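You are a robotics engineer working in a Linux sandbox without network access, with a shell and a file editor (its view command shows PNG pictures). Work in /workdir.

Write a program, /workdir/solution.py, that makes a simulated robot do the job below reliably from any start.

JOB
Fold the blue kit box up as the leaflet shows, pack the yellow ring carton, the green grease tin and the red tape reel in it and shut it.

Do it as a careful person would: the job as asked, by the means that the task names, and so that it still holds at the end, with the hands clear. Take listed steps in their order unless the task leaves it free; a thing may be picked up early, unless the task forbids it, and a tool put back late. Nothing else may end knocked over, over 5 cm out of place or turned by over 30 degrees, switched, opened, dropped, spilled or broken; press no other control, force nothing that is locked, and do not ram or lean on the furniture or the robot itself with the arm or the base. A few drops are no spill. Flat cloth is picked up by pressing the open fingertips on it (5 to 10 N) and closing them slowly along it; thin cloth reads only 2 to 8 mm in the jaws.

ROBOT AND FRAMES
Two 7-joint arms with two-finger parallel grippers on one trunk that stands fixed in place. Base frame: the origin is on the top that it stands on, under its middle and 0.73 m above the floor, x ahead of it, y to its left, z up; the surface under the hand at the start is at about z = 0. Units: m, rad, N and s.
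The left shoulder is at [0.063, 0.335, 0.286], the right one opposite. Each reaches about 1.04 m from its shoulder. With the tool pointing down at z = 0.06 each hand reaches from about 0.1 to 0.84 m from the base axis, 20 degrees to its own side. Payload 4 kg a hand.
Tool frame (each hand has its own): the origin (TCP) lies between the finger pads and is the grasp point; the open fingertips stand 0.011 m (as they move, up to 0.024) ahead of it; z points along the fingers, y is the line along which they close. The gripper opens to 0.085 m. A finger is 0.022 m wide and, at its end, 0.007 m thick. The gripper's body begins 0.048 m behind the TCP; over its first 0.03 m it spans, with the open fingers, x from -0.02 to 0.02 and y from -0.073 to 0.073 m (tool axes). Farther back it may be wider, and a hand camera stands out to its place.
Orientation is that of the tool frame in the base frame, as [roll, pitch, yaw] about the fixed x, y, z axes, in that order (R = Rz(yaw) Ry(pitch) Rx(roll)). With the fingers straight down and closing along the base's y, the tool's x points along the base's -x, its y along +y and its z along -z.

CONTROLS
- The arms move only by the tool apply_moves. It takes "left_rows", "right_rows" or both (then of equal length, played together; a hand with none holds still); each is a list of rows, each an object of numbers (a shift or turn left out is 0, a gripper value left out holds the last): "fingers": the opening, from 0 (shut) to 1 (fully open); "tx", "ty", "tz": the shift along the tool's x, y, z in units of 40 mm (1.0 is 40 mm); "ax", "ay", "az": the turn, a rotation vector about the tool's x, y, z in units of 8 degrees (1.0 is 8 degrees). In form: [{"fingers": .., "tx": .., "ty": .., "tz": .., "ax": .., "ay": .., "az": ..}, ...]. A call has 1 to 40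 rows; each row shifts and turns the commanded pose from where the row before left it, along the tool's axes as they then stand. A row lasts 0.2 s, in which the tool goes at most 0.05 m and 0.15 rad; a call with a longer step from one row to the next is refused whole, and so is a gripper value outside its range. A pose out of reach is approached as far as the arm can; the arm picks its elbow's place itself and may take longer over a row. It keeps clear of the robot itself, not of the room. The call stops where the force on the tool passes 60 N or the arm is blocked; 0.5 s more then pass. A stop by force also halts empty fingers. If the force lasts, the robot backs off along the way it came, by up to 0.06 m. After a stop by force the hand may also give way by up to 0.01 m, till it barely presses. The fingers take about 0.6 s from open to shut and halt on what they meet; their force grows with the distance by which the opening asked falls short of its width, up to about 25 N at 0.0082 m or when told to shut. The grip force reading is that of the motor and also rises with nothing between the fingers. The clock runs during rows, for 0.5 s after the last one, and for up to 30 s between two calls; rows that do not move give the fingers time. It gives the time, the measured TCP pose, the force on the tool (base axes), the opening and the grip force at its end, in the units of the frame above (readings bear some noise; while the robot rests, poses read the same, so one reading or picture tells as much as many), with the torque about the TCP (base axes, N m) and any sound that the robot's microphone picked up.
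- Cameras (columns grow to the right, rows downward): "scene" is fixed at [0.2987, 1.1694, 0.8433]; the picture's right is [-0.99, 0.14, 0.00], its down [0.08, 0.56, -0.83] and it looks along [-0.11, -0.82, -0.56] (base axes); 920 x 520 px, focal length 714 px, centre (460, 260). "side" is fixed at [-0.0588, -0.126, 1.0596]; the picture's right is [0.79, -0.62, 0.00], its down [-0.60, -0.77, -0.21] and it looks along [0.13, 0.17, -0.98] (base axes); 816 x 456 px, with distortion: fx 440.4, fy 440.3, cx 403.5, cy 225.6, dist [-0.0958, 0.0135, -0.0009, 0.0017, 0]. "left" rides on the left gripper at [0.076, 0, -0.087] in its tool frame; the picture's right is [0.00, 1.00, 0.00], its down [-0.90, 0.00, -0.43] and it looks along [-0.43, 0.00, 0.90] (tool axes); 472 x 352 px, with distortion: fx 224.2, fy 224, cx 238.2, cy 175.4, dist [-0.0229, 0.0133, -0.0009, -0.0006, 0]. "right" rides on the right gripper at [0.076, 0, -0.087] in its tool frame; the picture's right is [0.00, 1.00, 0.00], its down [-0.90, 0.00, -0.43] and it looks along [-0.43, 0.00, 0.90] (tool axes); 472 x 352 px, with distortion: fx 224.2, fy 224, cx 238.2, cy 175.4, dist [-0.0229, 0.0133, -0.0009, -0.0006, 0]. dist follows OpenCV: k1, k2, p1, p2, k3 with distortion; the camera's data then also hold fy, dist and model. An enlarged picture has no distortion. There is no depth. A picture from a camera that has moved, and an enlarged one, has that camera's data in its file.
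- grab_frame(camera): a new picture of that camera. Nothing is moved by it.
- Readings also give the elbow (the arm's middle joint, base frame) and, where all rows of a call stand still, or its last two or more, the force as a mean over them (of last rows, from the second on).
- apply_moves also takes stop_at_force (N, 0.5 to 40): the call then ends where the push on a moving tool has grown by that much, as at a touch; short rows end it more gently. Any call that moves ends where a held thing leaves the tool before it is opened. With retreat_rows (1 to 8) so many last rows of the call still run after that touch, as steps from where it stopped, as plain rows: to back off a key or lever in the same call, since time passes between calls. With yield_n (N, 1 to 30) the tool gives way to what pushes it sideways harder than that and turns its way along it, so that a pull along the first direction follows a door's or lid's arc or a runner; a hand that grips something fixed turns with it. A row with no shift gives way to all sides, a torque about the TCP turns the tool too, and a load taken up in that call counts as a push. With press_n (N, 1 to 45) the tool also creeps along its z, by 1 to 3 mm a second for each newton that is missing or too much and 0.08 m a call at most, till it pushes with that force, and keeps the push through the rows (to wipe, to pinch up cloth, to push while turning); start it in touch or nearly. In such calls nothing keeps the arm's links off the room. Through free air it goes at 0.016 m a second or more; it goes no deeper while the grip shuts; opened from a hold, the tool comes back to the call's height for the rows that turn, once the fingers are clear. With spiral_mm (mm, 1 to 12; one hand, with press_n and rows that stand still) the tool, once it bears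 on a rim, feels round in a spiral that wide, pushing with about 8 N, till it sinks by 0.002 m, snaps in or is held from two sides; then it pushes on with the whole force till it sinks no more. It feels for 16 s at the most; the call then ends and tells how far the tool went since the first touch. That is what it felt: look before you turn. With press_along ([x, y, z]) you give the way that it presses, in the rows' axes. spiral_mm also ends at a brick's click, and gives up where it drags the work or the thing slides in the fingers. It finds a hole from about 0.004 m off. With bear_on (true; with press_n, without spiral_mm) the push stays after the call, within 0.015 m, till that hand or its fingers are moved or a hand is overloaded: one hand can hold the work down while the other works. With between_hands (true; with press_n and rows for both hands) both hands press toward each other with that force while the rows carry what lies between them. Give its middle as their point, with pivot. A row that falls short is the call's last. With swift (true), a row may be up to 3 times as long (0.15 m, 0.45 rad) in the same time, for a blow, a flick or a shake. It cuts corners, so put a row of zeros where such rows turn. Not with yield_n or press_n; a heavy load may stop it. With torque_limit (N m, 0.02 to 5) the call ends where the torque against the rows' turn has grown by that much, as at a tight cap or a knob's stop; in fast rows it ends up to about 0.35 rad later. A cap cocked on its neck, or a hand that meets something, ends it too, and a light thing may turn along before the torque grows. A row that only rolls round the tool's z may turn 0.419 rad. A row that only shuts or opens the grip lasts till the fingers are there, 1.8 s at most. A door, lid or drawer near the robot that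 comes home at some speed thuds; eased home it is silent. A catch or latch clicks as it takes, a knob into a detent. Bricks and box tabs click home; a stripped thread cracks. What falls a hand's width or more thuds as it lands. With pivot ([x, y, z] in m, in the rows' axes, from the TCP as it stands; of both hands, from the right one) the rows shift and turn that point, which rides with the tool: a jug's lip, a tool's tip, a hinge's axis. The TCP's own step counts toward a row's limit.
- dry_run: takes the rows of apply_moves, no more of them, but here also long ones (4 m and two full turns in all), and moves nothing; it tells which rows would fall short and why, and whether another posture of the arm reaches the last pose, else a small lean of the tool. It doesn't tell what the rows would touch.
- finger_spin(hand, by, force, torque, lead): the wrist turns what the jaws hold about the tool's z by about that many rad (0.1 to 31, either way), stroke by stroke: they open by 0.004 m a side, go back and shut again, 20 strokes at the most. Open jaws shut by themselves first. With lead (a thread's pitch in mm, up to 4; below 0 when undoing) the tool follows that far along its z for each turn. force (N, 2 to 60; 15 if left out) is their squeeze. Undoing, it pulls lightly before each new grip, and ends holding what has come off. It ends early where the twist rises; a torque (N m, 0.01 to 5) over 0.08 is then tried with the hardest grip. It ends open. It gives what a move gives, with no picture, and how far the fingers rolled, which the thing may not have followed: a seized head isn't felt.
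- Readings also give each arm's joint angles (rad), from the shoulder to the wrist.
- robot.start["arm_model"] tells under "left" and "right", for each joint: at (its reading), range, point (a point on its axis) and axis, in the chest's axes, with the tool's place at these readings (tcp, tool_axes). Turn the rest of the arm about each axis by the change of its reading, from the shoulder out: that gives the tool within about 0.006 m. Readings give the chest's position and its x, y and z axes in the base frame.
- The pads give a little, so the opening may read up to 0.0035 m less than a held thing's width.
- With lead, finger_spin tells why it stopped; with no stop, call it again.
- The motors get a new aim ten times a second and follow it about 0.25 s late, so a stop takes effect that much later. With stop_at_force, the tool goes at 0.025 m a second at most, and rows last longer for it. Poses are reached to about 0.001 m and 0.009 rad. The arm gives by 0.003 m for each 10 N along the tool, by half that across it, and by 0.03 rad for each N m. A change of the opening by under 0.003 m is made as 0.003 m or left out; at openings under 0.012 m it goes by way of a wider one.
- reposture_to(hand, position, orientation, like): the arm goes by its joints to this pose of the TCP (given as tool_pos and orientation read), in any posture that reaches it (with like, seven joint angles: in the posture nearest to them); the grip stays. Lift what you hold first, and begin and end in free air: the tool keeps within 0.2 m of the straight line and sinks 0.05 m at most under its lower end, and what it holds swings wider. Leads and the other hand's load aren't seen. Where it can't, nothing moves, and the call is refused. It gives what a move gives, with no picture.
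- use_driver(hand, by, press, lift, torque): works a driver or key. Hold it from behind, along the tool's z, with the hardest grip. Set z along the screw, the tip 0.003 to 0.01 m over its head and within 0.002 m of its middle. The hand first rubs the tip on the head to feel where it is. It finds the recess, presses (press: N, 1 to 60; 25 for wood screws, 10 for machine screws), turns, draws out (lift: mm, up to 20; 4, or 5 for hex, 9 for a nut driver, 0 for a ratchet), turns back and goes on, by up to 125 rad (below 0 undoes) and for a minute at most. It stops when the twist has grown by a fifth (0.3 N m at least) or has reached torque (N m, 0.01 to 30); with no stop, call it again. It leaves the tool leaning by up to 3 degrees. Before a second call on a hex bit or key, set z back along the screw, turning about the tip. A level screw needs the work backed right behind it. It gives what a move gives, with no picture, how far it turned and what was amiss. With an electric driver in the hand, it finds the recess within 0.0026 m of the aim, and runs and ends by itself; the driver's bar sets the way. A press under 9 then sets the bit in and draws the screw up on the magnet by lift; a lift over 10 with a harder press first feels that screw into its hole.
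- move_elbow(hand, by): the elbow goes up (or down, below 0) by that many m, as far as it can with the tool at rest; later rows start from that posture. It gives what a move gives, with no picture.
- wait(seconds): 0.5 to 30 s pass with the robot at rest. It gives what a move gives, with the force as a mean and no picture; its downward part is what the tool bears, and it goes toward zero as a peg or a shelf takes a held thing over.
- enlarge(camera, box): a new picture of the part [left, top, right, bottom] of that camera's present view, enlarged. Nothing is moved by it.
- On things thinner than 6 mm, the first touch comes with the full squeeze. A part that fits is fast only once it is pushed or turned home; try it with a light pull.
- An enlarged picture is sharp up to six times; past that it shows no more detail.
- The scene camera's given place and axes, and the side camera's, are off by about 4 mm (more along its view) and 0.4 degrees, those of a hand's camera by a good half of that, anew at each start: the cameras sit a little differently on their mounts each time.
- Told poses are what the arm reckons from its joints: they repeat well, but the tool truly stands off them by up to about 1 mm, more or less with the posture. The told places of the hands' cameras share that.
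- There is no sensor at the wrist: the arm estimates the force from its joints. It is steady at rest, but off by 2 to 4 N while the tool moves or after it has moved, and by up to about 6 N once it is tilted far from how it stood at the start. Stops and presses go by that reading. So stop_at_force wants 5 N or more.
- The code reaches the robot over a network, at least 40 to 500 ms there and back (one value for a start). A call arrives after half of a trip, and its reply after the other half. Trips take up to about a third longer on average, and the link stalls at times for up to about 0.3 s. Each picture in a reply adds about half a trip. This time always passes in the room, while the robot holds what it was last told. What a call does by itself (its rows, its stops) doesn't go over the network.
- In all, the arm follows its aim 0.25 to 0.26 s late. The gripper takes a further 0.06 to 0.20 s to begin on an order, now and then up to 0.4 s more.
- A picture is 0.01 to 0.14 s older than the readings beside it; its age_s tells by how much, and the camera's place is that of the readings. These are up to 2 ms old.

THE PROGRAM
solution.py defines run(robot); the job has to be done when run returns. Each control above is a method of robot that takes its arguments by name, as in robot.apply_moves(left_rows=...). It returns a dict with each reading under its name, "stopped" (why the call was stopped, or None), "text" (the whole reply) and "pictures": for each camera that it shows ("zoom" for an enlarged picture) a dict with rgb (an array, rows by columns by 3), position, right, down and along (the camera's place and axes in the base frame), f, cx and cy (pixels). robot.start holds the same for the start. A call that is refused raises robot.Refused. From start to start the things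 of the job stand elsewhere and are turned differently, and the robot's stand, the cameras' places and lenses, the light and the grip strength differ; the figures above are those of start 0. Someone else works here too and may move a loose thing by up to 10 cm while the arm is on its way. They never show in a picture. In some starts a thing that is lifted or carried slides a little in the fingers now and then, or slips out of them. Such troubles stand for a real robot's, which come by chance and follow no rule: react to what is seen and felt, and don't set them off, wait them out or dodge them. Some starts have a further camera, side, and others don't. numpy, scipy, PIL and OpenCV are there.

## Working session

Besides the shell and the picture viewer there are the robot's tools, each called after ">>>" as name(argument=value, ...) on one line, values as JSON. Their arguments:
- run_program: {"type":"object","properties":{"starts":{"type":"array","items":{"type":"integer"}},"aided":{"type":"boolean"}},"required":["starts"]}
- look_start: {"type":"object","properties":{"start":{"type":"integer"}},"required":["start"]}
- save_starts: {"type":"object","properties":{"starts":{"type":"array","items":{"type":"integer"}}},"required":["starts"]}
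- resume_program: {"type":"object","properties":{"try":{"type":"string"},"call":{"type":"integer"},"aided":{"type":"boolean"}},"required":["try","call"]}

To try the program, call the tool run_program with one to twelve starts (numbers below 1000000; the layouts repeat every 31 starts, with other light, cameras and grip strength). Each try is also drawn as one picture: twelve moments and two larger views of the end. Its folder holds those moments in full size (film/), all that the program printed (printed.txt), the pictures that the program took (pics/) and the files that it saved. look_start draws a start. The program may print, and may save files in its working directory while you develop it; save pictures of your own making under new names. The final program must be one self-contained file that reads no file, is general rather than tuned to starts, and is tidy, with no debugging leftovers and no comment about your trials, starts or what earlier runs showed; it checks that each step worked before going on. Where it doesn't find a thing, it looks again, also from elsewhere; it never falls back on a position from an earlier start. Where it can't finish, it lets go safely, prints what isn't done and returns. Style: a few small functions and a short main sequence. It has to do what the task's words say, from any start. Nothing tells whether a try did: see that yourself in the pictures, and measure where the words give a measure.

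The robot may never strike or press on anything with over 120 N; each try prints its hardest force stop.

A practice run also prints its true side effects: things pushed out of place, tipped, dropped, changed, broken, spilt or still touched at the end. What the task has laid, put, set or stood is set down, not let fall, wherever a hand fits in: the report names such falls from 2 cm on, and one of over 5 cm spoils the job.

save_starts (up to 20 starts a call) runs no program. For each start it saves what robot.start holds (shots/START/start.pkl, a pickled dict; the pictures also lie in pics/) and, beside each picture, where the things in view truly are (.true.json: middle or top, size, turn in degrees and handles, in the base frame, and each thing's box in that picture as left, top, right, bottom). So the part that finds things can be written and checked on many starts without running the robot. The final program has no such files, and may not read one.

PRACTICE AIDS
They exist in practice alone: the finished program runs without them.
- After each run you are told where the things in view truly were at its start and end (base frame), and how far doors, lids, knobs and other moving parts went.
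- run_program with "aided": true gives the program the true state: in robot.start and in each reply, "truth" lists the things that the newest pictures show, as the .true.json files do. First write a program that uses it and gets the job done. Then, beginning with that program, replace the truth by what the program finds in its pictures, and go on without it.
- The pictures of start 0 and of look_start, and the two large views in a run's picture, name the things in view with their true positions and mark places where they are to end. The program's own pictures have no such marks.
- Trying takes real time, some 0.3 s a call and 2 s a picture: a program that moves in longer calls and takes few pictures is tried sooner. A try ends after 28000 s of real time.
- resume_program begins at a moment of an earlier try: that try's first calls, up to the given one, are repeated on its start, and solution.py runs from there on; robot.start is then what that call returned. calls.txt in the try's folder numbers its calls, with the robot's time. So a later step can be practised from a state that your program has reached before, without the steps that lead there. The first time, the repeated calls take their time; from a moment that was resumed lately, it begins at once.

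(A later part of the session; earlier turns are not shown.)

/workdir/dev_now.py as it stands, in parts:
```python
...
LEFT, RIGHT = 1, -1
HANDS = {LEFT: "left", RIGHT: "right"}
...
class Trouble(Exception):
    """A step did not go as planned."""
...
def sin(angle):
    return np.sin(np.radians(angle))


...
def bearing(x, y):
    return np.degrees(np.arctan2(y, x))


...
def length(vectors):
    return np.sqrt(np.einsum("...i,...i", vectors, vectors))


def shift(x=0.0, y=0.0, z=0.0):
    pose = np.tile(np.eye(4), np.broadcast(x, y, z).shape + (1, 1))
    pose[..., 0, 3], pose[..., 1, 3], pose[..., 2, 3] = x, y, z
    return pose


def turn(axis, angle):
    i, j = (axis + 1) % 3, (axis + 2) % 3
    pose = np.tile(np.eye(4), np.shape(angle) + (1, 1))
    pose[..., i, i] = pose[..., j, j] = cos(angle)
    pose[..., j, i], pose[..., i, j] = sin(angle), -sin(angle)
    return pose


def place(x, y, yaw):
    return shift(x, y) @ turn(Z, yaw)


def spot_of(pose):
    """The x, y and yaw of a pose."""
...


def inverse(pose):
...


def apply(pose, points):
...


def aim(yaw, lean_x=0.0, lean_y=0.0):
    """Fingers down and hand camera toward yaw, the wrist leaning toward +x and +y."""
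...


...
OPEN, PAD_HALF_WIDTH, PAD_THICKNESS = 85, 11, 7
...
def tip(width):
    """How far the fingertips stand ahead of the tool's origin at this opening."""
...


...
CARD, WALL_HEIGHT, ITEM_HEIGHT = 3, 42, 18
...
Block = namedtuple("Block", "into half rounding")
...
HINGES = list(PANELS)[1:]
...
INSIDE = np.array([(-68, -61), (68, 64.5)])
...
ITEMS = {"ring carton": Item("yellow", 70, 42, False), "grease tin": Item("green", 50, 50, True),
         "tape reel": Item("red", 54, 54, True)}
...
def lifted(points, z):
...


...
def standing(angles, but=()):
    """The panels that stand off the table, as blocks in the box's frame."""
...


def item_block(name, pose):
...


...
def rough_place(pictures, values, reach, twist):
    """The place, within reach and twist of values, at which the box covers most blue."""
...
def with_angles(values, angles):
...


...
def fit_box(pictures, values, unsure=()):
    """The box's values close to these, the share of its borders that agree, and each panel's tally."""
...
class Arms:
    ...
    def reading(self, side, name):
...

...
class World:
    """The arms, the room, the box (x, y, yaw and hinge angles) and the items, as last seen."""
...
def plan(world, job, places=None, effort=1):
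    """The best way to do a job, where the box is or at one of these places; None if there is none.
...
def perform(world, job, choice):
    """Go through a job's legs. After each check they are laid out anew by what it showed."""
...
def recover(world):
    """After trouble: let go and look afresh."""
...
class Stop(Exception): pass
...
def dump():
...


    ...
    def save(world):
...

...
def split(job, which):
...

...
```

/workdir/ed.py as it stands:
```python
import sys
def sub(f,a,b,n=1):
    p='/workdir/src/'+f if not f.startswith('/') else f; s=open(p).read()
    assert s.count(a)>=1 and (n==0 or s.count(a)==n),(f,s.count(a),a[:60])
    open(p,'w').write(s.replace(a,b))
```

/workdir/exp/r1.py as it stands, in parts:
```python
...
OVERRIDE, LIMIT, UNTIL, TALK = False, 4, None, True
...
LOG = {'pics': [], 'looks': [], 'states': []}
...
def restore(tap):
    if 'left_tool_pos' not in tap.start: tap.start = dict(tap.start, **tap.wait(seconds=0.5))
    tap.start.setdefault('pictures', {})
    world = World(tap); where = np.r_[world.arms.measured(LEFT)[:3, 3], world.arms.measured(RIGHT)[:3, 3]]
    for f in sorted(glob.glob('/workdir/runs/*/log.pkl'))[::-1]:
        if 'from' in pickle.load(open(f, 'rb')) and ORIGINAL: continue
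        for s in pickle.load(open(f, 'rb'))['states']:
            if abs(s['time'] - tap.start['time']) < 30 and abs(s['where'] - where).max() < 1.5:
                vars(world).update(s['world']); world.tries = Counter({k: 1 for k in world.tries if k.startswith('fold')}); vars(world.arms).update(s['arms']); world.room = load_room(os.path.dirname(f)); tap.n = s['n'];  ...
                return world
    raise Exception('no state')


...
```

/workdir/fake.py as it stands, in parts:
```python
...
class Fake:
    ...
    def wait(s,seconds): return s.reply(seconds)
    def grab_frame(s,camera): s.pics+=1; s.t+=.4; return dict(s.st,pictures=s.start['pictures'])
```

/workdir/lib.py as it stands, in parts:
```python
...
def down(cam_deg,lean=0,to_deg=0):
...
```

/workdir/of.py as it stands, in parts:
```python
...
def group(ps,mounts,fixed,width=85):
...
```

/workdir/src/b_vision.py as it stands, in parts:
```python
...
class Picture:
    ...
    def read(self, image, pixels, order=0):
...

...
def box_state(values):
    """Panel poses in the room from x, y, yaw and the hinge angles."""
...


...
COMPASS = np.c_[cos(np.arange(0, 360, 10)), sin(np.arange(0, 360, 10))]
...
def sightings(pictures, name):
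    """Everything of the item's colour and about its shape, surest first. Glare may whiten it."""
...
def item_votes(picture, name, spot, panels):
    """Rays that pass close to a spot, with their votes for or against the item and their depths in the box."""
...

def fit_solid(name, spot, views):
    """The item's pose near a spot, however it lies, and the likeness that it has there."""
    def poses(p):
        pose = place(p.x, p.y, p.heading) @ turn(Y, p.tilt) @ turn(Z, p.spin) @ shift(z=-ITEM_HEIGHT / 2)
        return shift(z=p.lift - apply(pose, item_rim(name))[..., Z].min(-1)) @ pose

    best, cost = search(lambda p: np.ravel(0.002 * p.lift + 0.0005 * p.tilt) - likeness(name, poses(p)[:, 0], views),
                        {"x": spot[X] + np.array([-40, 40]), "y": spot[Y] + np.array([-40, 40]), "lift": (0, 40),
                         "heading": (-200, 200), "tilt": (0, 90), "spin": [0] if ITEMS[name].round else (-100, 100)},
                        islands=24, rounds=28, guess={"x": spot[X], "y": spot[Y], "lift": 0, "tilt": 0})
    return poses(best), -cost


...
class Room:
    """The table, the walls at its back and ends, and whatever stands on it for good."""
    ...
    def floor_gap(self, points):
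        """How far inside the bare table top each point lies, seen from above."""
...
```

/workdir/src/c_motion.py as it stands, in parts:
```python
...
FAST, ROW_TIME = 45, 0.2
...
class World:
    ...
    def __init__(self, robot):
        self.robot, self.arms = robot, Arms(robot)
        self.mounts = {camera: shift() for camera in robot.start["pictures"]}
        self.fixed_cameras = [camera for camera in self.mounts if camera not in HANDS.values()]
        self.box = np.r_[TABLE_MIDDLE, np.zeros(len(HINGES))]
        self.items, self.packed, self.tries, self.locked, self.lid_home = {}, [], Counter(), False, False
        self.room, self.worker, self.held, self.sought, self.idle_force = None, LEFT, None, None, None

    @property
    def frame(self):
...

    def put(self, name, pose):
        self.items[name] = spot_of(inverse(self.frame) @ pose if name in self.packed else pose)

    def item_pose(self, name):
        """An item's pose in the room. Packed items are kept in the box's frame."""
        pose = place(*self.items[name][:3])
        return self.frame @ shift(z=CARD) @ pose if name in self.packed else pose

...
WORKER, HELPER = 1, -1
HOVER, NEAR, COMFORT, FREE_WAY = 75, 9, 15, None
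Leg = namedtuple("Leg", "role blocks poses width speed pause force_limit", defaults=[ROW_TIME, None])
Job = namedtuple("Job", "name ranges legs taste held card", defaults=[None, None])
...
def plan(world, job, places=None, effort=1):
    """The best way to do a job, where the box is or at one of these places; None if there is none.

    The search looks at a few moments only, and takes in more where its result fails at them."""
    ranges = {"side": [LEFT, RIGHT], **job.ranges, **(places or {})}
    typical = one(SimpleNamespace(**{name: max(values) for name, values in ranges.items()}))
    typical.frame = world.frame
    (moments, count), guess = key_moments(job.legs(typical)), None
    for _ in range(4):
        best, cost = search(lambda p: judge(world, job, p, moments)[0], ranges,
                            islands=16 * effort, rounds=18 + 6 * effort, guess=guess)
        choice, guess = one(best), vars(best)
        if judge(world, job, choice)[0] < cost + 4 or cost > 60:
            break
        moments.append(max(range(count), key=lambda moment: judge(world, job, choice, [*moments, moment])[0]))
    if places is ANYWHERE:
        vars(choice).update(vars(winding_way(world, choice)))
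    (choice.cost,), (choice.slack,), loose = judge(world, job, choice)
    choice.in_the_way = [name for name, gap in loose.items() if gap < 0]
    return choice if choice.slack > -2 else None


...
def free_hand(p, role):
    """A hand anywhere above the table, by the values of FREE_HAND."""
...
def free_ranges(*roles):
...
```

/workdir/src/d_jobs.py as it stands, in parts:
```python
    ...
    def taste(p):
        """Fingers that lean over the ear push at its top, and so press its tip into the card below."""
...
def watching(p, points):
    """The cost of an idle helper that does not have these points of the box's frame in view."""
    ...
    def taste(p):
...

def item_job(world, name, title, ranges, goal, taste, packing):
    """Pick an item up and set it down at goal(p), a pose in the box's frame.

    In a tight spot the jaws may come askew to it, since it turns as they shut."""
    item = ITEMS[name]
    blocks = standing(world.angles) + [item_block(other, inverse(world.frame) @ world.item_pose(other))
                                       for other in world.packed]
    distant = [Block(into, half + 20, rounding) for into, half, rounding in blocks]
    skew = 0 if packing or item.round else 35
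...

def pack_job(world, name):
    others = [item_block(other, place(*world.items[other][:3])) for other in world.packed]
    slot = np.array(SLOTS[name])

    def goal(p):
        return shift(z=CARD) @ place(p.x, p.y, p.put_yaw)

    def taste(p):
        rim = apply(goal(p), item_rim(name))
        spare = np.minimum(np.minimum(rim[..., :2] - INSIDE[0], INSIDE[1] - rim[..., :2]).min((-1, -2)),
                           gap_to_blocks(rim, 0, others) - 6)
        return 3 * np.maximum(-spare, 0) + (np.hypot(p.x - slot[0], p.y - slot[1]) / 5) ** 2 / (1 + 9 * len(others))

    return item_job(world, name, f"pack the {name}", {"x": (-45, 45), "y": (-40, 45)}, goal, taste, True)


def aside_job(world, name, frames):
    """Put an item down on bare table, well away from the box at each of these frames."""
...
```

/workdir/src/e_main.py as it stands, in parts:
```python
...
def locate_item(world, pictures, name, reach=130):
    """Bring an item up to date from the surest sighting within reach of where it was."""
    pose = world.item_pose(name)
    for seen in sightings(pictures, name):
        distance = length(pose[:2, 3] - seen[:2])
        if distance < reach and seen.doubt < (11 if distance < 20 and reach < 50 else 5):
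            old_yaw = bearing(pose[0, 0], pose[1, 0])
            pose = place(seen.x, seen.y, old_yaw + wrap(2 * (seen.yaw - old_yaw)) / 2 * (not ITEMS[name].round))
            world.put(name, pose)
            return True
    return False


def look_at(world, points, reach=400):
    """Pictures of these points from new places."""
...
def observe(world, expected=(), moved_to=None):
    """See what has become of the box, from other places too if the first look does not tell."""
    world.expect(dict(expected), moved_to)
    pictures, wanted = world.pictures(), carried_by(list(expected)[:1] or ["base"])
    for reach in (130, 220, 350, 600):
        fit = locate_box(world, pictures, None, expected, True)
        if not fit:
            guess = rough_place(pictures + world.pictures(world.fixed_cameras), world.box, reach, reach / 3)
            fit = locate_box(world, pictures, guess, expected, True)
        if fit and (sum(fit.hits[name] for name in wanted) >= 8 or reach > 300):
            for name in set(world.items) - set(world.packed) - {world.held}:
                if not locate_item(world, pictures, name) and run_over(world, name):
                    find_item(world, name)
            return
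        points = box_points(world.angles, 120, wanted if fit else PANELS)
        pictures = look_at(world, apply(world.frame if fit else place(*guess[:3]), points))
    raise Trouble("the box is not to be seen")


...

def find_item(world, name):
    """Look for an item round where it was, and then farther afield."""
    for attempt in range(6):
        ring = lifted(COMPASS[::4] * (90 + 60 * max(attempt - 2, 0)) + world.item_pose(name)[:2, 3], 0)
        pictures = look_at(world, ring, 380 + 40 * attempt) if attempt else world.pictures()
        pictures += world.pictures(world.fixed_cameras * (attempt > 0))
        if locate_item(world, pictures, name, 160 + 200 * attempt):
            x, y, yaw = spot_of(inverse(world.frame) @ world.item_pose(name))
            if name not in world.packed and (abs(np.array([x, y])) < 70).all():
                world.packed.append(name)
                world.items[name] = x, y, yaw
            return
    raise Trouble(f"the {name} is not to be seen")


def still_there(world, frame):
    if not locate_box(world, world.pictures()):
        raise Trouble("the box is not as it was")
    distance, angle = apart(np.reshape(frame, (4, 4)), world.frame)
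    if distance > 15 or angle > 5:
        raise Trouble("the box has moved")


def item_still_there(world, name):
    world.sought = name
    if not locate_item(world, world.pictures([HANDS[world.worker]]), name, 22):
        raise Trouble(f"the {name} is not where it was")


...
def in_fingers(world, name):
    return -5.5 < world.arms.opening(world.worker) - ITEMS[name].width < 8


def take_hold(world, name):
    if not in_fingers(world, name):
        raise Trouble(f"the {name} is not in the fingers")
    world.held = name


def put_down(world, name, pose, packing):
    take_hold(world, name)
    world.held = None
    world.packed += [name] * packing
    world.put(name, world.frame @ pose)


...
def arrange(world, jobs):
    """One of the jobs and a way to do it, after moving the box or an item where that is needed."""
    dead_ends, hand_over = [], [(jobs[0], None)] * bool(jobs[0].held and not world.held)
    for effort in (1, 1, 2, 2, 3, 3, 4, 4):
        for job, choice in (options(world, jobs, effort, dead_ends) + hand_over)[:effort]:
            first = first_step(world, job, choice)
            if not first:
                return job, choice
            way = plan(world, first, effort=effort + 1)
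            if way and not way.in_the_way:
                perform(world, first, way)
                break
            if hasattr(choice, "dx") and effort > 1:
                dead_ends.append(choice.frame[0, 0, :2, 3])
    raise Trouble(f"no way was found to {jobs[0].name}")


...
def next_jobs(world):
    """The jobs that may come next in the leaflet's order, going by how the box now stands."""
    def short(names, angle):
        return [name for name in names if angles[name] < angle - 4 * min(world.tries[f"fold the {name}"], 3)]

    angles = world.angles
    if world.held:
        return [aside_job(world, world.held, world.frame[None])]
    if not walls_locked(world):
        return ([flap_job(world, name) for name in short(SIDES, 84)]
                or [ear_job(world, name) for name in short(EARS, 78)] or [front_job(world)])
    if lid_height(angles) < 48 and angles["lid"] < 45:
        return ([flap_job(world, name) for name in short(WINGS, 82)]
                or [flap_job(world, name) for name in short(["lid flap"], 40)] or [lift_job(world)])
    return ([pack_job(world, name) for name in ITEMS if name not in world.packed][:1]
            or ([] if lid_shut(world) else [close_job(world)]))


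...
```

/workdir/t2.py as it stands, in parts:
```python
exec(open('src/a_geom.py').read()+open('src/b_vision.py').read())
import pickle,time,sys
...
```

```bash
cd /workdir; cp -r src src_bak12; cat > /tmp/e1.py <<'EOF'
import sys; sys.path.insert(0,'/workdir')
from ed import sub
# ---- world
sub('c_motion.py','''        self.items, self.packed, self.tries, self.locked, self.lid_home = {}, [], Counter(), False, False
        self.room, self.worker, self.held, self.sought, self.idle_force = None, LEFT, None, None, None
''','''        self.items, self.askew, self.packed, self.locked, self.lid_home = {}, {}, [], False, False
        self.worker, self.held, self.grip, self.sought, self.idle_force = LEFT, None, None, None, None
        self.room, self.tries, self.stuck = None, Counter(), 0
''')
sub('c_motion.py','''    def put(self, name, pose):
        self.items[name] = spot_of(inverse(self.frame) @ pose if name in self.packed else pose)
''','''    def put(self, name, pose, packed=None):
        """Note where an item lies flat, and whether that is in the box if this has changed."""
        if packed is not None:
            self.packed = [other for other in self.packed if other != name] + [name] * packed
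        self.items[name] = spot_of(inverse(self.frame) @ pose if name in self.packed else pose)
        self.askew.pop(name, None)
''')
sub('c_motion.py','''        pose = place(*self.items[name][:3])
        return''','''        pose = self.askew.get(name, place(*self.items[name][:3]))
        return''')
sub('c_motion.py','''    The search looks at a few moments only, and takes in more where its result fails at them."""''',
'''    The search looks at a few moments only, and takes in more where its result fails at them.
    Each time that the work gets stuck, it may eat a little more into the margins."""''')
sub('c_motion.py','return choice if choice.slack > -2 else None','return choice if choice.slack > -2 - 3 * min(world.stuck, 3) else None')
# ---- vision
sub('b_vision.py','''def fit_solid(name, spot, views):
    """The item's pose near a spot, however it lies, and the likeness that it has there."""''','''def fit_solid(name, spot, views, lift, tilt):
    """The item's pose near a spot, raised and tilted by at most so much, and the likeness that it has there."""''')
sub('b_vision.py','''"lift": (0, 40),
                         "heading": (-200, 200), "tilt": (0, 90), "spin"''','''"lift": (0, lift),
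                         "heading": (-200, 200), "tilt": (0, tilt), "spin"''')
# ---- jobs
s=open('/workdir/src/d_jobs.py').read()
a=s.index('def item_job('); b=s.index('def pack_job(')
new='''def grip_width(world, name):
    """An item is gripped across its width, unless it lies askew with its length the more level."""
    rise = abs(world.item_pose(name)[Z])
    return ITEMS[name].length if rise[X] + 0.01 < rise[Y] else ITEMS[name].width


def item_job(world, name, title, ranges, goal, taste, packing):
    """Pick an item up and set it down at goal(p), a pose in the box's frame.

    In a tight spot the jaws may come at an angle to it, since it turns as they shut.
    An item that lies askew is turned in the air until it is level enough to settle flat."""
    item, width, askew = ITEMS[name], grip_width(world, name), name in world.askew
    blocks = standing(world.angles) + [item_block(other, inverse(world.frame) @ world.item_pose(other))
                                       for other in world.packed]
    distant = [Block(into, half + 20, rounding) for into, half, rounding in blocks]
    skew = 0 if packing or askew or item.round else 35
    wide, firm, loose = min(width + 30 + skew, OPEN), width - 7, width + 7
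    in_hand = world.grip if world.held else {}

    def ends(p):
        """The hand's poses at picking up and at putting down."""
        grip = (shift(-9 * askew * sin(p.lean), 0, 4 + PAD_HALF_WIDTH * abs(sin(p.lean))) @ aim(0, p.lean)
                @ shift(z=-tip(width)))
        tilted = shift(z=(item.length + item.width - width) / 2 * abs(sin(p.tilt))) @ turn(Y, p.tilt)
        return (inverse(p.frame) @ world.item_pose(name) @ turn(Z, p.grip_yaw + p.skew) @ grip,
                goal(p) @ turn(Z, p.grip_yaw) @ tilted @ grip)

    def at(pose, heights, opening, speed):
        return Leg(WORKER, blocks, shift(z=np.array(heights)) @ pose, opening, speed)

    def legs(p):
        (source, target), holding = ends(p), partial(take_hold, name=name, choice=p)
        pick = [at(source, HOVER, wide, FAST), partial(item_still_there, name=name), at(source, 22, wide, FAST),
                at(source, 0, wide, 5)._replace(force_limit=15), at(source, (0, 0, 0), firm, 10),
                holding, at(source, (10, HOVER), firm, 25), holding]
        return [Leg(HELPER, distant, free_hand(p, HELPER), OPEN, FAST), *([] if in_hand else pick),
                at(target, HOVER, firm, FREE_WAY), *[partial(still_there, frame=p.frame)] * packing,
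                at(target, 42, firm, 20), at(target, 12, firm, 5)._replace(force_limit=15), at(target, -0.5, firm, 4),
                holding, partial(put_down, pose=goal(p)[0, 0], packing=packing),
                at(target, (-0.5, -0.5), loose, 4), at(target, (20, HOVER), loose, 20),
                partial(find_item if askew else item_in_place, name=name)]

    def awkward(p):
        slants = sum(bearing(-pose[..., Z, Z], length(pose[..., :2, Z])) ** 2 for pose in ends(p))
        return slants / 450 + (p.tilt / 20) ** 2 + (p.skew / 10) ** 2

    turning = (-200, 200) if item.round else [0, 180]
    grips = ({"grip_yaw": [0, 180] if width == item.width else [-90, 90], "lean": (-80, 80), "tilt": (-45, 45)}
             if askew else {"grip_yaw": turning, "lean": (-40, 40), "tilt": [0]})
    return Job(title, {**grips, "put_yaw": turning, "skew": (-skew, skew), **ranges, **free_ranges(HELPER), **in_hand},
               legs, lambda p: taste(p) + awkward(p) + watching(p, lifted(INSIDE, CARD)), name)


'''
open('/workdir/src/d_jobs.py','w').write(s[:a]+new+s[b:])
# ---- main
sub('e_main.py','''set(world.items) - set(world.packed) - {world.held}:''','''set(world.items) - {*world.packed, *world.askew, world.held}:''')
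s=open('/workdir/src/e_main.py').read()
a=s.index('def find_item('); b=s.index('def still_there(')
new='''def lies_askew(world, pictures, name, spot):
    """Whether an item near this spot is seen to stand on edge or to rest on something. If so, that is noted."""
    views = [item_votes(picture, name, spot, box_state(world.box)) for picture in pictures]
    (_, flat_share), (pose, share) = (fit_solid(name, spot, views, *limits) for limits in ((CARD, 0), (45, 90)))
    if share < max(0.6, flat_share + 0.15):
        return False
    world.put(name, pose, packed=False)
    world.askew[name] = pose
    return True


def find_item(world, name):
    """Look for an item round where it was, then farther afield, and see from close by how it lies."""
    last = world.item_pose(name)[:2, 3]
    for attempt in range(6):
        ring, reach = lifted(COMPASS[::4] * (90 + 60 * max(attempt - 2, 0)) + last, 0), 160 + 200 * attempt
        pictures = look_at(world, ring, 380 + 40 * attempt) if attempt else world.pictures()
        pictures += world.pictures(world.fixed_cameras * (attempt > 0))
        spots = np.reshape([(seen.x, seen.y, ITEM_HEIGHT) for seen in sightings(pictures, name)], (-1, 3))
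        for spot in spots[(length(spots[:, :2] - last) < reach) & (world.room.floor_gap(spots) > -40)][:1]:
            close = [picture for _ in range(2) for picture in look_at(world, spot + lifted(40 * COMPASS[::9], 0), 280)]
            if lies_askew(world, close, name, spot):
                return
            if locate_item(world, close + pictures, name, reach):
                pose = world.item_pose(name)
                return world.put(name, pose, packed=bool(abs((inverse(world.frame) @ pose)[:2, 3]).max() < 70))
    raise Trouble(f"the {name} is not to be seen")


'''
s=s[:a]+new+s[b:]
open('/workdir/src/e_main.py','w').write(s)
sub('e_main.py','''    if not locate_item(world, world.pictures([HANDS[world.worker]]), name, 22):''','''    if name not in world.askew and not locate_item(world, world.pictures([HANDS[world.worker]]), name, 22):''')
sub('e_main.py','- ITEMS[name].width < 8','- grip_width(world, name) < 8')
sub('e_main.py','''def take_hold(world, name):
    if not in_fingers(world, name):
        raise Trouble(f"the {name} is not in the fingers")
    world.held = name


def put_down(world, name, pose, packing):
    take_hold(world, name)
    world.held = None
    world.packed += [name] * packing
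    world.put(name, world.frame @ pose)
''','''def take_hold(world, name, choice):
    if not in_fingers(world, name):
        raise Trouble(f"the {name} is not in the fingers")
    world.held, world.grip = name, {key: [getattr(choice, key).item()] for key in ("side", "grip_yaw", "lean")}


def put_down(world, pose, packing):
    world.put(world.held, world.frame @ pose, packed=packing)
    world.held = None
''')
sub('e_main.py','''        pose = world.item_pose(name)
        world.packed = [other for other in world.packed if other != name]
        world.put(name, pose)
''','''        world.put(name, world.item_pose(name), packed=False)
''')
sub('e_main.py','''            if not first:
                return job, choice
''','''            if not first:
                world.stuck = 0
                return job, choice
''')
sub('e_main.py','''    raise Trouble(f"no way was found to {jobs[0].name}")''','''    world.stuck, world.sought = world.stuck + 1, jobs[0].held
    raise Trouble(f"no way was found to {jobs[0].name}")''')
sub('e_main.py','''    if world.held:
        return [aside_job(world, world.held, world.frame[None])]
''','''    if world.held or world.askew:
        return [aside_job(world, world.held or min(world.askew), world.frame[None])]
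''')
EOF
python /tmp/e1.py; cat mk2; cat exp/r1.py; cat exp/x0.py; cat exp/x6.py; cat src/dev.py; cat runs/134_start278/printed.txt; grep -n "left the\|stopped\|thud" runs/134_start278/calls.txt | head -20; sed -n 325,350p runs/134_start278/calls.txt | cut -c1-160
```

```text
#!/bin/sh
cd /workdir; cat src/a_geom.py src/b_vision.py src/c_motion.py $(ls src/d_*.py src/e_*.py 2>/dev/null) src/dev.py "$@" > solution.py
import glob, copy
OVERRIDE, LIMIT, UNTIL, TALK = False, 4, None, True
ORIGINAL = NO_SIDE = False
class Stop(Exception): pass
LOG = {'pics': [], 'looks': [], 'states': []}
short = lambda n: ''.join(w[0] for w in n.split())


def truth_box(tap, values, since):
    v = values.copy(); fresh = []
    b = tap.truth.get('blue kit box')
    if b and b['at'] >= since:
        v[:3] = b['centre'][0] * 1000, b['centre'][1] * 1000, values[2] + wrap(b['yaw'] - values[2]); fresh += [0, 1, 2]
    for i, n in enumerate(HINGES):
        t = tap.truth.get(n)
        if t and t['at'] >= since: v[3 + i] = t['now']; fresh.append(3 + i)
    return v, fresh


def dump():
    pickle.dump(LOG, open('log.pkl', 'wb'))


def instrument(tap):
    G = globals()
    picture0, locate0, item0, perform0, arrange0 = World.picture, locate_box, locate_item, perform, arrange

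    def picture(self, camera, reply=None):
        first = reply is not None
        reply = reply or self.arms.call('grab_frame', camera=camera)
        pic = picture0(self, camera, reply)
        pic.index, pic.time = len(LOG['pics']), tap.now
        LOG['pics'].append(dict(camera=camera, first=first, balls=pic.robot_balls, mount=self.mounts[camera], time=tap.now,
                                data={k: v for k, v in reply['pictures'][camera].items() if k != 'rgb'}))
        return pic
    World.picture = picture

    play0 = Arms.play
    def play(self, steps, carrying=False, **k):
        try: play0(self, steps, carrying, **k)
        except Trouble:
            import sys; f = sys._getframe(1); names = []
            while f and f.f_code.co_name not in ('perf', 'work'):
                names.append(f.f_code.co_name + (str(f.f_locals.get('index', '')) if f.f_code.co_name == 'perform' else '')); f = f.f_back
            print(f" <{tap.n} {'<'.join(names[:3])}", *[f"{HANDS[s][0]}{self.measured(s)[:3, 3].round().astype(int).tolist()}F{self.reading(s, 'ft_force').round().astype(int).tolist()}".replace(' ', '') for s in HANDS], end='>')
            raise
    Arms.play = play

    settle0 = Arms.settle
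    def settle(self):
        d = [length(1000 * self.reading(s, "elbow") - elbow_place(joints(self.pose[s], s), s)) for s in HANDS]
        m = [apart(self.pose[s], self.measured(s)) for s in HANDS]
        LOG.setdefault('drift', []).append((tap.n, d, m))
        if max(d) > 110 or np.max(m) > 8: print(f' (drift {max(d):.0f} short {np.max(m):.0f} @{tap.n})', end='')
        settle0(self)
    Arms.settle = settle

    def locate(world, pictures, guess=None, unsure=(), hinges=False):
        prior = world.box.copy()
        ok = locate0(world, pictures, guess, unsure, hinges)
        true, fresh = truth_box(tap, world.box, pictures[0].time - 0.01)
        LOG['looks'].append(dict(kind='box', pics=[p.index for p in pictures], prior=prior, unsure=list(unsure), fit=world.box.copy(), ok=ok and ok.share, true=true, fresh=fresh, job=LOG.get('job')))
        names = ['x', 'y', 'yaw'] + [short(n) for n in HINGES]
        err = true - world.box
        bad = [f'{names[i]} {world.box[i]:.0f}/{true[i]:.0f}' for i in fresh if abs(err[i]) > (3 if i < 2 else 1.5 if i == 2 else 7) and names[i] not in ('wt', 'iw') and not (names[i] == 'lf' and true[i] > 84) and not (names[i].endswith('e') and true[i] < 0)]
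        LOG['lost'] = 0 if ok else LOG.get('lost', 0) + 1
        if LOG['lost'] > 40: print('STOP lost'); raise Stop
        if (bad or not ok) and TALK and LOG['lost'] < 3: print(' !' + ('' if ok else 'LOST'), ','.join(bad[:4]), end=';')
        if unsure and ok: print('>' + ','.join(f'{true[3 + HINGES.index(n)]:.0f}' for n in unsure if n in list(unsure)[:1] or not n.endswith('ear')), f'mv{length(true[:2] - prior[:2]):.0f}' * int(length(true[:2] - prior[:2]) > 5), f'clicks{world.arms.clicks}' * ('front wall' in unsure), end='')
        if OVERRIDE and fresh:
            if abs(err[:2]).max() > 3 or abs(err[2]) > 1.5: world.box[:3] = true[:3]
            world.box[3:] = np.where(abs(err[3:]) > 7, true[3:], world.box[3:])
            return ok or Fit(world.box, 1, dict.fromkeys(PANELS, 9), {})
        return ok
    G['locate_box'] = locate

    def locate_it(world, pictures, name, reach=130):
        prior = world.item_pose(name)
        ok = item0(world, pictures, name, reach)
        t = tap.truth.get(ITEMS[name].colour + ' ' + name); t = t if t and t['at'] >= pictures[0].time - 0.01 else None
        LOG['looks'].append(dict(kind='item', name=name, pics=[p.index for p in pictures], prior=prior, reach=reach, fit=world.item_pose(name), ok=ok, true=t, packed=name in world.packed, box=world.box.copy()))
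        if t:
            true = place(t['centre'][0] * 1000, t['centre'][1] * 1000, t['yaw']); d = length(true[:2, 3] - world.item_pose(name)[:2, 3])
            if TALK and (d > (4 if reach < 100 else 15) and ok or not ok and reach < 100): print(' !', name, 'seen' if ok else 'unseen', f'off {d:.0f}', end='; ')
            if OVERRIDE and reach < 100 and (d > 3 or not ok) and length(true[:2, 3] - prior[:2, 3]) < reach:
                old = spot_of(prior)[2]; world.put(name, place(*true[:2, 3], old + wrap(2 * (t['yaw'] - old)) / 2 * (not ITEMS[name].round))); return True
        return ok
    G['locate_item'] = locate_it

    def perf(world, job, c):
        LOG['job'] = job.name; save(world)
        if world.tries[job.name] >= (14 if job.name.startswith('move') else LIMIT) or UNTIL and job.name.startswith(UNTIL): print('STOP before', job.name, [int(a) for a in world.box[3:]]); raise Stop
        print(f"[{tap.n}] {short(job.name[9:]) if job.name.startswith('fold') else job.name.split()[0] + ' ' * bool(job.held) + (job.held or '').split(' ')[-1]} {'RL'[int(c.side[0, 0]) > 0]}{c.cost:.0f}/{c.slack:.0f}", end=''); t0 = tap.n
        LOG.setdefault('choices', []).append((tap.n, tap.now, job.name, {k: float(v[0, 0]) for k, v in vars(c).items() if np.shape(v) == (1, 1)}, world.box.copy()))
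        try: perform0(world, job, c)
        except Trouble as e: print(' ', end=''); raise
        finally:
            dump()
            for k, t in tap.truth.items():
                if k in PANELS or any(w in k for w in ('kit box', 'inside', *ITEMS)) or 'centre' not in t: continue
                old = LOG.setdefault('others', {}).setdefault(k, t['centre']); d = 1000 * length(np.subtract(old, t['centre']))
                if d > 1.5: print(f' *{k} moved {d:.0f}*', end=''); LOG['others'][k] = t['centre']
        print(end=' ')
    G['perform'] = perf

    held0 = box_is_held
    def held(world):
        print(f" h{(world.arms.reading(world.worker, 'ft_force') - world.idle_force)[Z]:.0f}", end=''); held0(world)
    G['box_is_held'] = held

    def save(world):
        LOG['states'].append(dict(n=tap.n, time=tap.now, world={k: copy.deepcopy(v) for k, v in vars(world).items() if k not in ('robot', 'arms', 'room')},
                                  arms={k: copy.deepcopy(v) for k, v in vars(world.arms).items() if k not in ('robot', 'readings')},
                                  where=np.r_[world.arms.measured(LEFT)[:3, 3], world.arms.measured(RIGHT)[:3, 3]]))
        if not os.path.exists('room.pkl'):
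            room = {k: v for k, v in vars(world.room).items() if k not in ('pictures', 'space')}; pickle.dump(room, open('room.pkl', 'wb'))

    def arr(world, *a, **k):
        save(world); return arrange0(world, *a, **k)
    G['arrange'] = arr


def load_room(folder):
    room = Room.__new__(Room); vars(room).update(pickle.load(open(folder + '/room.pkl', 'rb')))
    room.space = signed_distance(np.arange(0, 800, room.STEP) < room.heights[..., None], room.STEP)
    return room


def restore(tap):
    if 'left_tool_pos' not in tap.start: tap.start = dict(tap.start, **tap.wait(seconds=0.5))
    tap.start.setdefault('pictures', {})
    world = World(tap); where = np.r_[world.arms.measured(LEFT)[:3, 3], world.arms.measured(RIGHT)[:3, 3]]
    for f in sorted(glob.glob('/workdir/runs/*/log.pkl'))[::-1]:
        if 'from' in pickle.load(open(f, 'rb')) and ORIGINAL: continue
        for s in pickle.load(open(f, 'rb'))['states']:
            if abs(s['time'] - tap.start['time']) < 30 and abs(s['where'] - where).max() < 1.5:
                vars(world).update(s['world']); world.tries = Counter({k: 1 for k in world.tries if k.startswith('fold')}); vars(world.arms).update(s['arms']); world.room = load_room(os.path.dirname(f)); tap.n = s['n']; LOG['from'] = (os.path.dirname(f).split('/')[-1], s['n'])
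                return world
    raise Exception('no state')


run0 = run


def run(robot):
    tap = Tap(robot); instrument(tap)
    if NO_SIDE and robot.start.get('time', 1) == 0 and (NO_SIDE is True or int(robot.start['left_tool_pos'][0] * 1e4) % 2): print('NOSIDE', end=' '); tap.start = dict(tap.start, pictures={k: v for k, v in tap.start['pictures'].items() if k != 'side'})
    LOG['others'] = {k: t['centre'] for k, t in tap.truth.items() if 'centre' in t}
    if robot.start.get('time', 1) > 0:
        world = restore(tap); G = globals(); G['World'] = lambda r: world; G['survey'] = lambda w: None
    try: run0(tap)
    except Stop: pass
    finally: dump(); print(f'end {tap.now:.0f}s cpu {time.process_time():.0f}')
def peek(world, names, waits=(0,), tag='', zoom=False):
    tap = world.robot; s = ''; a = world.arms
    for t in waits:
        if t: tap.wait(seconds=t)
        tap.grab_frame(camera=HANDS[world.worker])
        if any(tap.truth[n]['at'] < tap.now for n in names): tap.grab_frame(camera=HANDS[-world.worker])
        s += ' '.join(f"{short(n)}={tap.truth[n]['now']:.0f}" for n in names) + ' | '
    B = inverse(world.frame); b = tap.truth['blue kit box']
    d = apply(B, np.array([b['centre']]) * 1000)[0, :2]
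    s += f'box {d.round()} {wrap(b["yaw"] - world.box[2]):.0f}'
    for side in (world.worker, -world.worker):
        s += f' F{(B[:3, :3] @ a.reading(side, "ft_force")).round().astype(int)}e{(B[:3, :3] @ (a.measured(side) - a.pose[side])[:3, 3]).round().astype(int)}'
    print(f'\n  {tag}', s, end='')

def with_peeks(job, at):
    def legs(p):
        out = []
        for i, leg in enumerate(job.legs(p)): out += [leg] + ([partial(at[i], tag=i)] if i in at else [])
        return out
    return job._replace(legs=legs)

def chosen(**k):
    c = one(SimpleNamespace(**k)); c.cost = c.slack = 0; return c
def verbose():
    G = globals(); play0 = Arms.play; push0 = push_on
    def push(world, role, via, way, force, stiffness):
        a = world.arms; s = world.worker * role; R = world.frame[:3, :3]
        def play(self, steps, carrying=False):
            try: play0(self, steps, carrying)
            finally: print(f' F{(R.T @ (a.reading(s, "ft_force") - world.idle_force)).round().astype(int)}e{(R.T @ (a.measured(s) - a.pose[s])[:3, 3]).round(1)}', end='')
        Arms.play = play; print('\n  push', role, end='')
        try: return push0(world, role, via, way, force, stiffness)
        finally: Arms.play = play0
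    G['push_on'] = push

def split(job, which):
    def legs(p):
        out = []
        for i, leg in enumerate(job.legs(p)):
            out += [leg._replace(poses=leg.poses[:, k:k + 1], width=np.broadcast_to(leg.width, leg.poses.shape[1])[k]) for k in range(leg.poses.shape[1])] if i in which else [leg]
        return out
    return job._replace(legs=legs)

def logged(folder, n):
    L = pickle.load(open(f'/workdir/runs/{folder}/log.pkl', 'rb'))
    k = [c for c in L['choices'] if c[0] == n][0]; return k[2], chosen(**{a: b for a, b in k[3].items() if a not in ('cost', 'slack')})

def padpeek(name):
    def f(world, tag):
        peek(world, [name], tag=tag); a = world.arms; s = world.worker; o = a.opening(s)
        P = apply(inverse(world.frame @ place(*PANELS[name].hinge)) @ a.measured(s), np.array([(x, y * o / 2, tip(o)) for x in (-11, 11) for y in (-1, 1)]))
        P = P[P[:, 0] > P[:, 0].mean()]; print(f' pad {P[P[:, 2].argmin()]}', end='')
    return f


# ================================================================ development only
import pickle, time, os
np.set_printoptions(precision=1, suppress=True, linewidth=200)


class Tap:
    """Wraps the robot: keeps the truth, and the pictures with their readings."""
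    def __init__(self, robot):
        self.r, self.start, self.Refused = robot, robot.start, robot.Refused
        self.truth, self.n, self.shots, self.now = {}, 0, [], 0
        self.note(robot.start)

    def note(self, reply):
        self.now = reply.get('time', self.now)
        for t in reply.get('truth') or []:
            self.truth[t['name'].replace('blue kit box ', '')] = dict(t, at=self.now)
        return reply

    def __getattr__(self, name):
        def call(**k):
            self.n += 1
            return self.note(getattr(self.r, name)(**k))
        return call
Trouble: stopped in row 4 (left hand): the held thing left the tool; the commanded pose is now the measured one
Trouble: stopped in row 9 (left hand): the held thing left the tool; the commanded pose is now the measured one
Trouble: the tape reel is not where it was
Trouble: the tape reel is not where it was
Trouble: the lid does not go down
Trouble: the lid does not go down
Trouble: the lid does not go down
Trouble: the lid does not go down
Trouble: the lid does not go down
Trouble: the lid does not go down
Trouble: the lid does not go down
Trouble: stopped in row 4 (left hand): the force on the tool passed its limit at 71 N (the readings are from after the 
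Trouble: stopped in row 4 (left hand): the force on the tool passed its limit at 73 N (the readings are from after the 
Trouble: the box is not as it was
Trouble: the lid does not go down
Gave up (could not shut the lid). Not done: shutting the lid.
325 631.3 s apply_moves
326 633.9 s apply_moves
327 634.0 s grab_frame
328 634.2 s grab_frame
329 637.5 s apply_moves
330 639.4 s apply_moves
331 640.8 s apply_moves
332 640.9 s grab_frame
333 642.2 s apply_moves
334 643.8 s apply_moves
335 645.6 s apply_moves
336 647.3 s apply_moves
337 650.5 s apply_moves
338 652.8 s apply_moves
339 654.4 s apply_moves
340 655.5 s apply_moves
341 655.6 s grab_frame
342 655.8 s grab_frame
343 658.5 s apply_moves
344 661.0 s apply_moves
345 663.2 s apply_moves
346 663.3 s grab_frame
347 663.4 s grab_frame
348 663.6 s grab_frame
349 663.7 s grab_frame
350 664.1 s grab_frame
```

```bash
cd /workdir; ./mk2 exp/r1.py exp/x0.py exp/x6.py; cp solution.py dev_now.py; sed -n 350,460p runs/134_start278/calls.txt | awk '{printf "%s:%s ", $1, substr($4,1,1)}'; echo; ls runs/134_start278/pics | grep png | awk -F_ '$1>=330 && $1<=450' | tr '\n' ' '; cat mont.py | head -20
python - <<'EOF'
exec(open('of.py').read().split("if __name__")[0])
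w=pickle.load(open('/tmp/w278.pkl','rb'))
pickle.dump(dict(room={k:v for k,v in vars(w.room).items() if k!='pictures'},mounts=w.mounts,items=w.items),open('/workdir/w278.pkl','wb'))
from PIL import Image
f='134_start278'
T=[np.hstack([np.array(Image.open(f'runs/{f}/pics/{k+i}_{c}.png').convert('RGB')) for i,c in enumerate(('left','right'))]) for k in (391,439)]
Image.fromarray(np.vstack(T)).save('m.png')
for k in (391,439):
    pics=group([f'runs/{f}/pics/{k}_left.png',f'runs/{f}/pics/{k+1}_right.png'],w.mounts,w.fixed)
    box=with_angles(np.r_[300,200,160,np.full(len(HINGES),90.)],{'back wall':28,'lid':0,'lid flap':55})
    fit=fit_box(pics,rough_place(pics,box,200,60)); print(fit.values,fit.share,{n:np.round(sightings(pics,n)[:1]) for n in ITEMS})
EOF
```

```text
350:g 351:g 352:a 353:a 354:a 355:g 356:g 357:g 358:g 359:a 360:a 361:a 362:r 363:g 364:g 365:g 366:g 367:g 368:g 369:a 370:r 371:a 372:a 373:r 374:a 375:g 376:a 377:a 378:g 379:g 380:a 381:a 382:r 383:a 384:g 385:g 386:g 387:g 388:g 389:g 390:a 391:a 392:a 393:g 394:g 395:g 396:g 397:a 398:a 399:r 400:a 401:r 402:g 403:g 404:g 405:g 406:a 407:a 408:r 409:a 410:g 411:g 412:g 413:g 414:a 415:r 416:a 417:a 418:r 419:g 420:g 421:g 422:g 423:g 424:g 425:a 426:a 427:g 428:g 429:a 430:g 431:g 432:a 433:a 434:r 435:a 436:a 437:g 438:a 439:a 440:g 441:g 442:a 443:a 444:a 445:a 446:r 447:g 448:g 449:g 450:g 451:g 452:g 453:a 454:r 455:a 456:a 457:a 458:r 459:g 460:g 
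330_right.png 331_left.png 332_right.png 335_left.png 342_left.png 343_right.png 349_left.png 350_right.png 355_left.png 364_left.png 365_right.png 371_left.png 372_right.png 376_left.png 385_left.png 386_right.png 391_left.png 392_right.png 393_left.png 394_right.png 395_left.png 396_right.png 400_left.png 401_right.png 402_scene.png 403_side.png 408_left.png 409_right.png 410_scene.png 411_side.png 412_left.png 413_right.png 420_right.png 423_left.png 424_right.png 429_left.png 430_right.png 431_left.png 432_right.png 433_left.png 434_right.png 439_left.png 440_right.png 441_scene.png 442_side.png 448_left.png 449_right.png 450_scene.png import sys,glob
from PIL import Image,ImageDraw
# usage: mont.py out cols width files...
out,cols,w=sys.argv[1],int(sys.argv[2]),int(sys.argv[3]); fs=sys.argv[4:]
ims=[Image.open(f).convert('RGB') for f in fs]
h=max(int(i.height*w/i.width) for i in ims)
W=Image.new('RGB',(cols*w,h*((len(ims)+cols-1)//cols)))
for k,(i,f) in enumerate(zip(ims,fs)):
    i=i.resize((w,int(i.height*w/i.width)),Image.LANCZOS); ImageDraw.Draw(i).text((3,3),f.split('/')[-1][:-4],fill=(255,255,0)); W.paste(i,((k%cols)*w,(k//cols)*h))
W.save(out)
[257.5 171.8 187.6  90.2  90.1  90.   27.2  -0.   55.8  90.1  90.   91.1  95.5  90.8  90.   91.8  95.2] 0.9382151029748284 {'ring carton': array([[265., 132.,   6.,   2.]]), 'grease tin': array([[282., 197.,  -1.,   2.]]), 'tape reel': array([[179., 314.,   7.,  12.]])}
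[258.7 161.  187.6  90.   90.   89.9  26.6  -0.   55.   89.1  90.   90.   90.8  91.6  90.   90.   90.9] 0.5046948356807511 {'ring carton': array([[265., 133.,   7.,   2.]]), 'grease tin': array([[283., 197.,   1.,   2.]]), 'tape reel': array([[181., 268., -13.,  13.]])}
```

View /workdir/m.png

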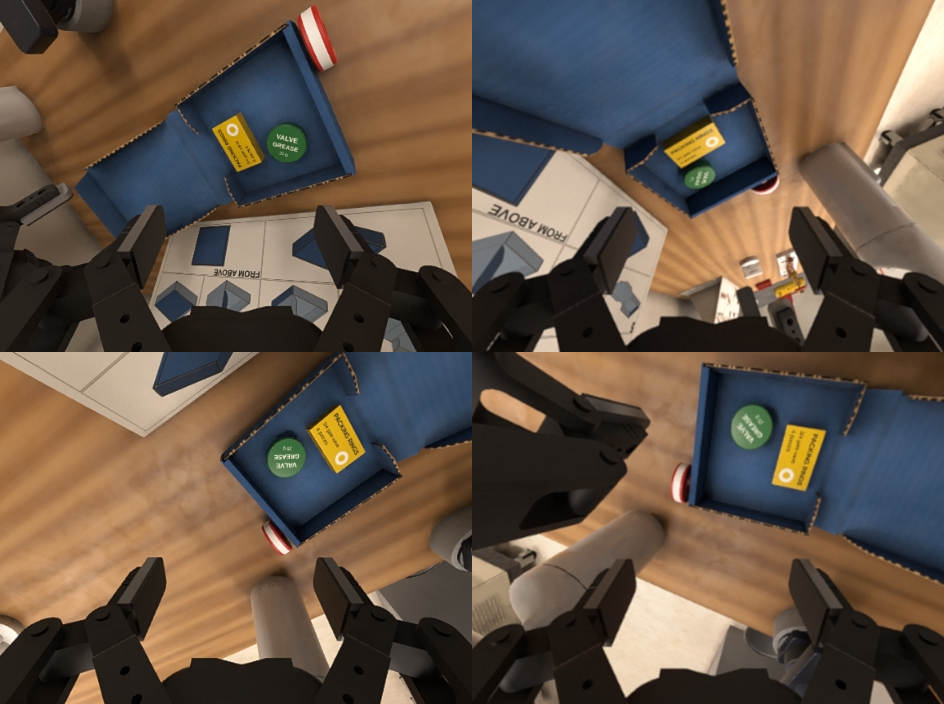

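```bash
cd /workdir; cat > exp/k1.py <<'EOF'
def restore(tap):
    if 'left_tool_pos' not in tap.start: tap.start = dict(tap.start, **tap.wait(seconds=0.5))
    tap.start.setdefault('pictures', {})
    s = pickle.load(open('/workdir/w278.pkl', 'rb')); w = World(tap)
    w.room = Room.__new__(Room); vars(w.room).update(s['room']); w.mounts = s['mounts']; w.fixed_cameras = ['scene', 'side']
    w.box = np.array([257.5,171.8,187.6,90.2,90.1,90.,27.2,0,55.8,90.1,90.,91.1,95.5,90.8,90.,91.8,95.2])
    w.tries = Counter({f'fold the {n}': 1 for n in HINGES}); w.locked = True
    w.put('ring carton', place(265,132,6), True); w.put('grease tin', place(282,197,0), True); w.put('tape reel', place(200,330,0), False)
    w.sought = 'tape reel'
    return w

work0, askew0 = work, lies_askew
def work(world):
    recover(world); work0(world)
EOF
cat > exp/k2.py <<'EOF'
solid0 = fit_solid
def fit_solid(name, spot, views, lift, tilt):
    pose, share = solid0(name, spot, views, lift, tilt)
    print(f' ({name[-4:]} {apply(pose, np.array([[0, 0, 9.]]))[0].round()} tilt {np.degrees(np.arccos(pose[2, 2])):.0f} share {share:.2f})', end='')
    return pose, share
down0 = put_down
def put_down(world, pose, packing):
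    name = world.held
    if name in world.askew:
        t = world.robot; t.grab_frame(camera=HANDS[-world.worker]); c = LOG['choices'][-1][3]
        print(' put', {k: round(c[k]) for k in ('lean', 'tilt', 'grip_yaw')}, t.truth.get(ITEMS[name].colour + ' ' + name, {}).get('centre'), world.arms.reading(world.worker, 'ft_force'), end='')
    down0(world, pose, packing)
EOF
./mk2 exp/r1.py exp/x0.py exp/x6.py exp/k1.py exp/k2.py
```

```text
(no output)
```

>>> resume_program(try="134_start278", call=383, aided=true)

```text
start 278: the program ran to its end; ended at 959 s after 134 calls; force stops 0; side effects: none; picture: runs/135_start278/film.png
truly, at the start (base frame, m): blue kit box middle [0.243, 0.266, 0.002], turned 152.0 degrees; yellow ring carton middle [0.208, 0.552, 0.009], turned -59.0 degrees; blue kit box inside top [0.242, 0.264, 0.003], turned 152.0 degrees; green grease tin middle [0.208, -0.167, 0.009], turned -93.0 degrees; red tape reel middle [0.127, -0.168, 0.009], turned -44.0 degrees; leaflet middle [0.49, 0.121, 0.133], turned -91.0 degrees; blue kit box inner wall middle [0.311, 0.396, 0.002], turned to 0.0 degrees (shut 90.0, open 0.0); blue kit box left back ear middle [0.286, 0.13, 0.002], turned to 0.0 degrees (shut 90.0, open 0.0); blue kit box wall top middle [0.3, 0.376, 0.002], turned to 0.0 degrees (shut 90.0, open 0.0); blue kit box left lid wing middle [0.231, 0.046, 0.002], turned to 0.0 degrees (shut 90.0, open 0.0); blue kit box left front ear middle [0.38, 0.31, 0.002], turned to 0.0 degrees (shut 90.0, open 0.0); blue kit box front wall middle [0.29, 0.355, 0.002], turned to -0.0 degrees (shut 90.0, open 0.0); blue kit box left side middle [0.332, 0.219, 0.002], turned to 0.0 degrees (shut 90.0, open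 0.0); blue kit box right front ear middle [0.201, 0.403, 0.002], turned to 0.0 degrees (shut 90.0, open 0.0); blue kit box back wall middle [0.196, 0.176, 0.002], turned to -0.0 degrees (shut 90.0, open 0.0); blue kit box lid middle [0.151, 0.091, 0.002], turned to 0.0 degrees (shut 90.0, open 0.0)
truly, at the end (base frame, m): blue kit box middle [0.298, 0.339, 0.002], turned 175.0 degrees; yellow ring carton middle [0.297, 0.298, 0.012], turned 175.0 degrees; blue kit box inside top [0.298, 0.337, 0.003], turned 175.0 degrees; green grease tin middle [0.328, 0.358, 0.012], turned 47.0 degrees; red tape reel middle [0.266, 0.357, 0.012], turned 62.0 degrees; blue kit box wall top middle [0.304, 0.417, 0.04], turned to 94.2 degrees (shut 90.0, open 0.0); blue kit box lid middle [0.297, 0.332, 0.041], turned to 93.1 degrees (shut 90.0, open 0.0); blue kit box left lid wing middle [0.373, 0.328, 0.026], turned to 97.1 degrees (shut 90.0, open 0.0); blue kit box lid flap middle [0.304, 0.409, 0.026], turned to 86.1 degrees (shut 90.0, open 0.0); blue kit box left front ear middle [0.362, 0.412, 0.021], turned to 89.5 degrees (shut 90.0, open 0.0); blue kit box left side middle [0.379, 0.332, 0.021], turned to 89.6 degrees (shut 90.0, open 0.0); blue kit box inner wall middle [0.304, 0.413, 0.021], turned to 84.7 degrees (shut 90.0, open 0.0); blue kit box front wall middle [0.305, 0.42, 0.021], turned to 89.3 degrees (shut 90.0, open 0.0); blue kit box left back ear middle [0.351, 0.256, 0.021], turned to 89.2 degrees (shut 90.0, open 0.0); blue kit box right lid wing middle [0.222, 0.34, 0.026], turned to 95.8 degrees (shut 90.0, open 0.0); blue kit box back wall middle [0.291, 0.256, 0.021], turned to 86.8 degrees (shut 90.0, open 0.0)
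truly, parts that move: blue kit box inner wall turns from 90 (shut) to 0 (open) degrees: 0 at the start, 0 to 98.9 on the way, 84.7 at the end; blue kit box left back ear turns from 90 (shut) to 0 (open) degrees: 0 at the start, -36.2 to 90.7 on the way, 89.2 at the end; blue kit box wall top turns from 90 (shut) to 0 (open) degrees: 0 at the start, 0 to 94.3 on the way, 94.2 at the end; blue kit box left lid wing turns from 90 (shut) to 0 (open) degrees: 0 at the start, 0 to 170.6 on the way, 97.1 at the end; blue kit box left front ear turns from 90 (shut) to 0 (open) degrees: 0 at the start, -36.2 to 93 on the way, 89.5 at the end; blue kit box front wall turns from 90 (shut) to 0 (open) degrees: -0 at the start, -0 to 90.8 on the way, 89.3 at the end; blue kit box left side turns from 90 (shut) to 0 (open) degrees: 0 at the start, 0 to 143.4 on the way, 89.6 at the end; blue kit box right front ear turns from 90 (shut) to 0 (open) degrees: 0 at the start, -41.1 to 93.2 on the way, 89.5 at the end
 (reel [189. 259.  12.] tilt 0 share 0.27) (reel [189. 262.  27.] tilt 89 share 0.82)[29] move L5/7 [38] set reel L13/13 put {'lean': -54, 'tilt': 34, 'grip_yaw': 0} [0.441, 0.542, 0.022] [-1.8  0.6  5.2] (reel [443. 544.   9.] tilt 0 share 0.89) (reel [443. 544.   9.] tilt 0 share 0.89) [72] pack reel L4/12 [93] move R7/11 [103] shut L8/11 h14 The box is folded, packed and shut.
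end 959s cpu 26
```

```bash
cd /workdir; cp -r src src_bak13; cat > exp/k3.py <<'EOF'
UNTIL = 'shut'; LIMIT = 7
CASES = [('ring carton', (71, 10, 45), 0), ('grease tin', (70, -20, 45), 0), ('ring carton', (88, 0, 45), 90), ('tape reel', (-20, 20, 24), 0)]
def work(world):
    recover(world)
    for name, (x, y, z), yaw in CASES + [(None, (0, 0, 0), 0)]:
        try: work0(world)
        except Stop: pass
        if not name: raise Stop
        print('\n==', name, x, y, z); world.tries = Counter({k: 1 for k in world.tries if k.startswith('fold')})
        world.put(name, world.item_pose(name), False)
        job = item_job(world, name, 'drop it', {'put_yaw': (yaw - 1, yaw + 1)}, lambda p: shift(z=z) @ place(x, y, p.put_yaw), lambda p: 0, False)
        c = plan(world, job, effort=2)
        if not c: print('no plan'); continue
        try: perform(world, job, c)
        except Trouble as e: print(e)
        world.sought = name; recover(world); print('true', world.robot.truth[ITEMS[name].colour + ' ' + name]['centre'])
EOF
./mk2 exp/r1.py exp/x0.py exp/x6.py exp/k1.py exp/k2.py exp/k3.py
```

```text
(no output)
```

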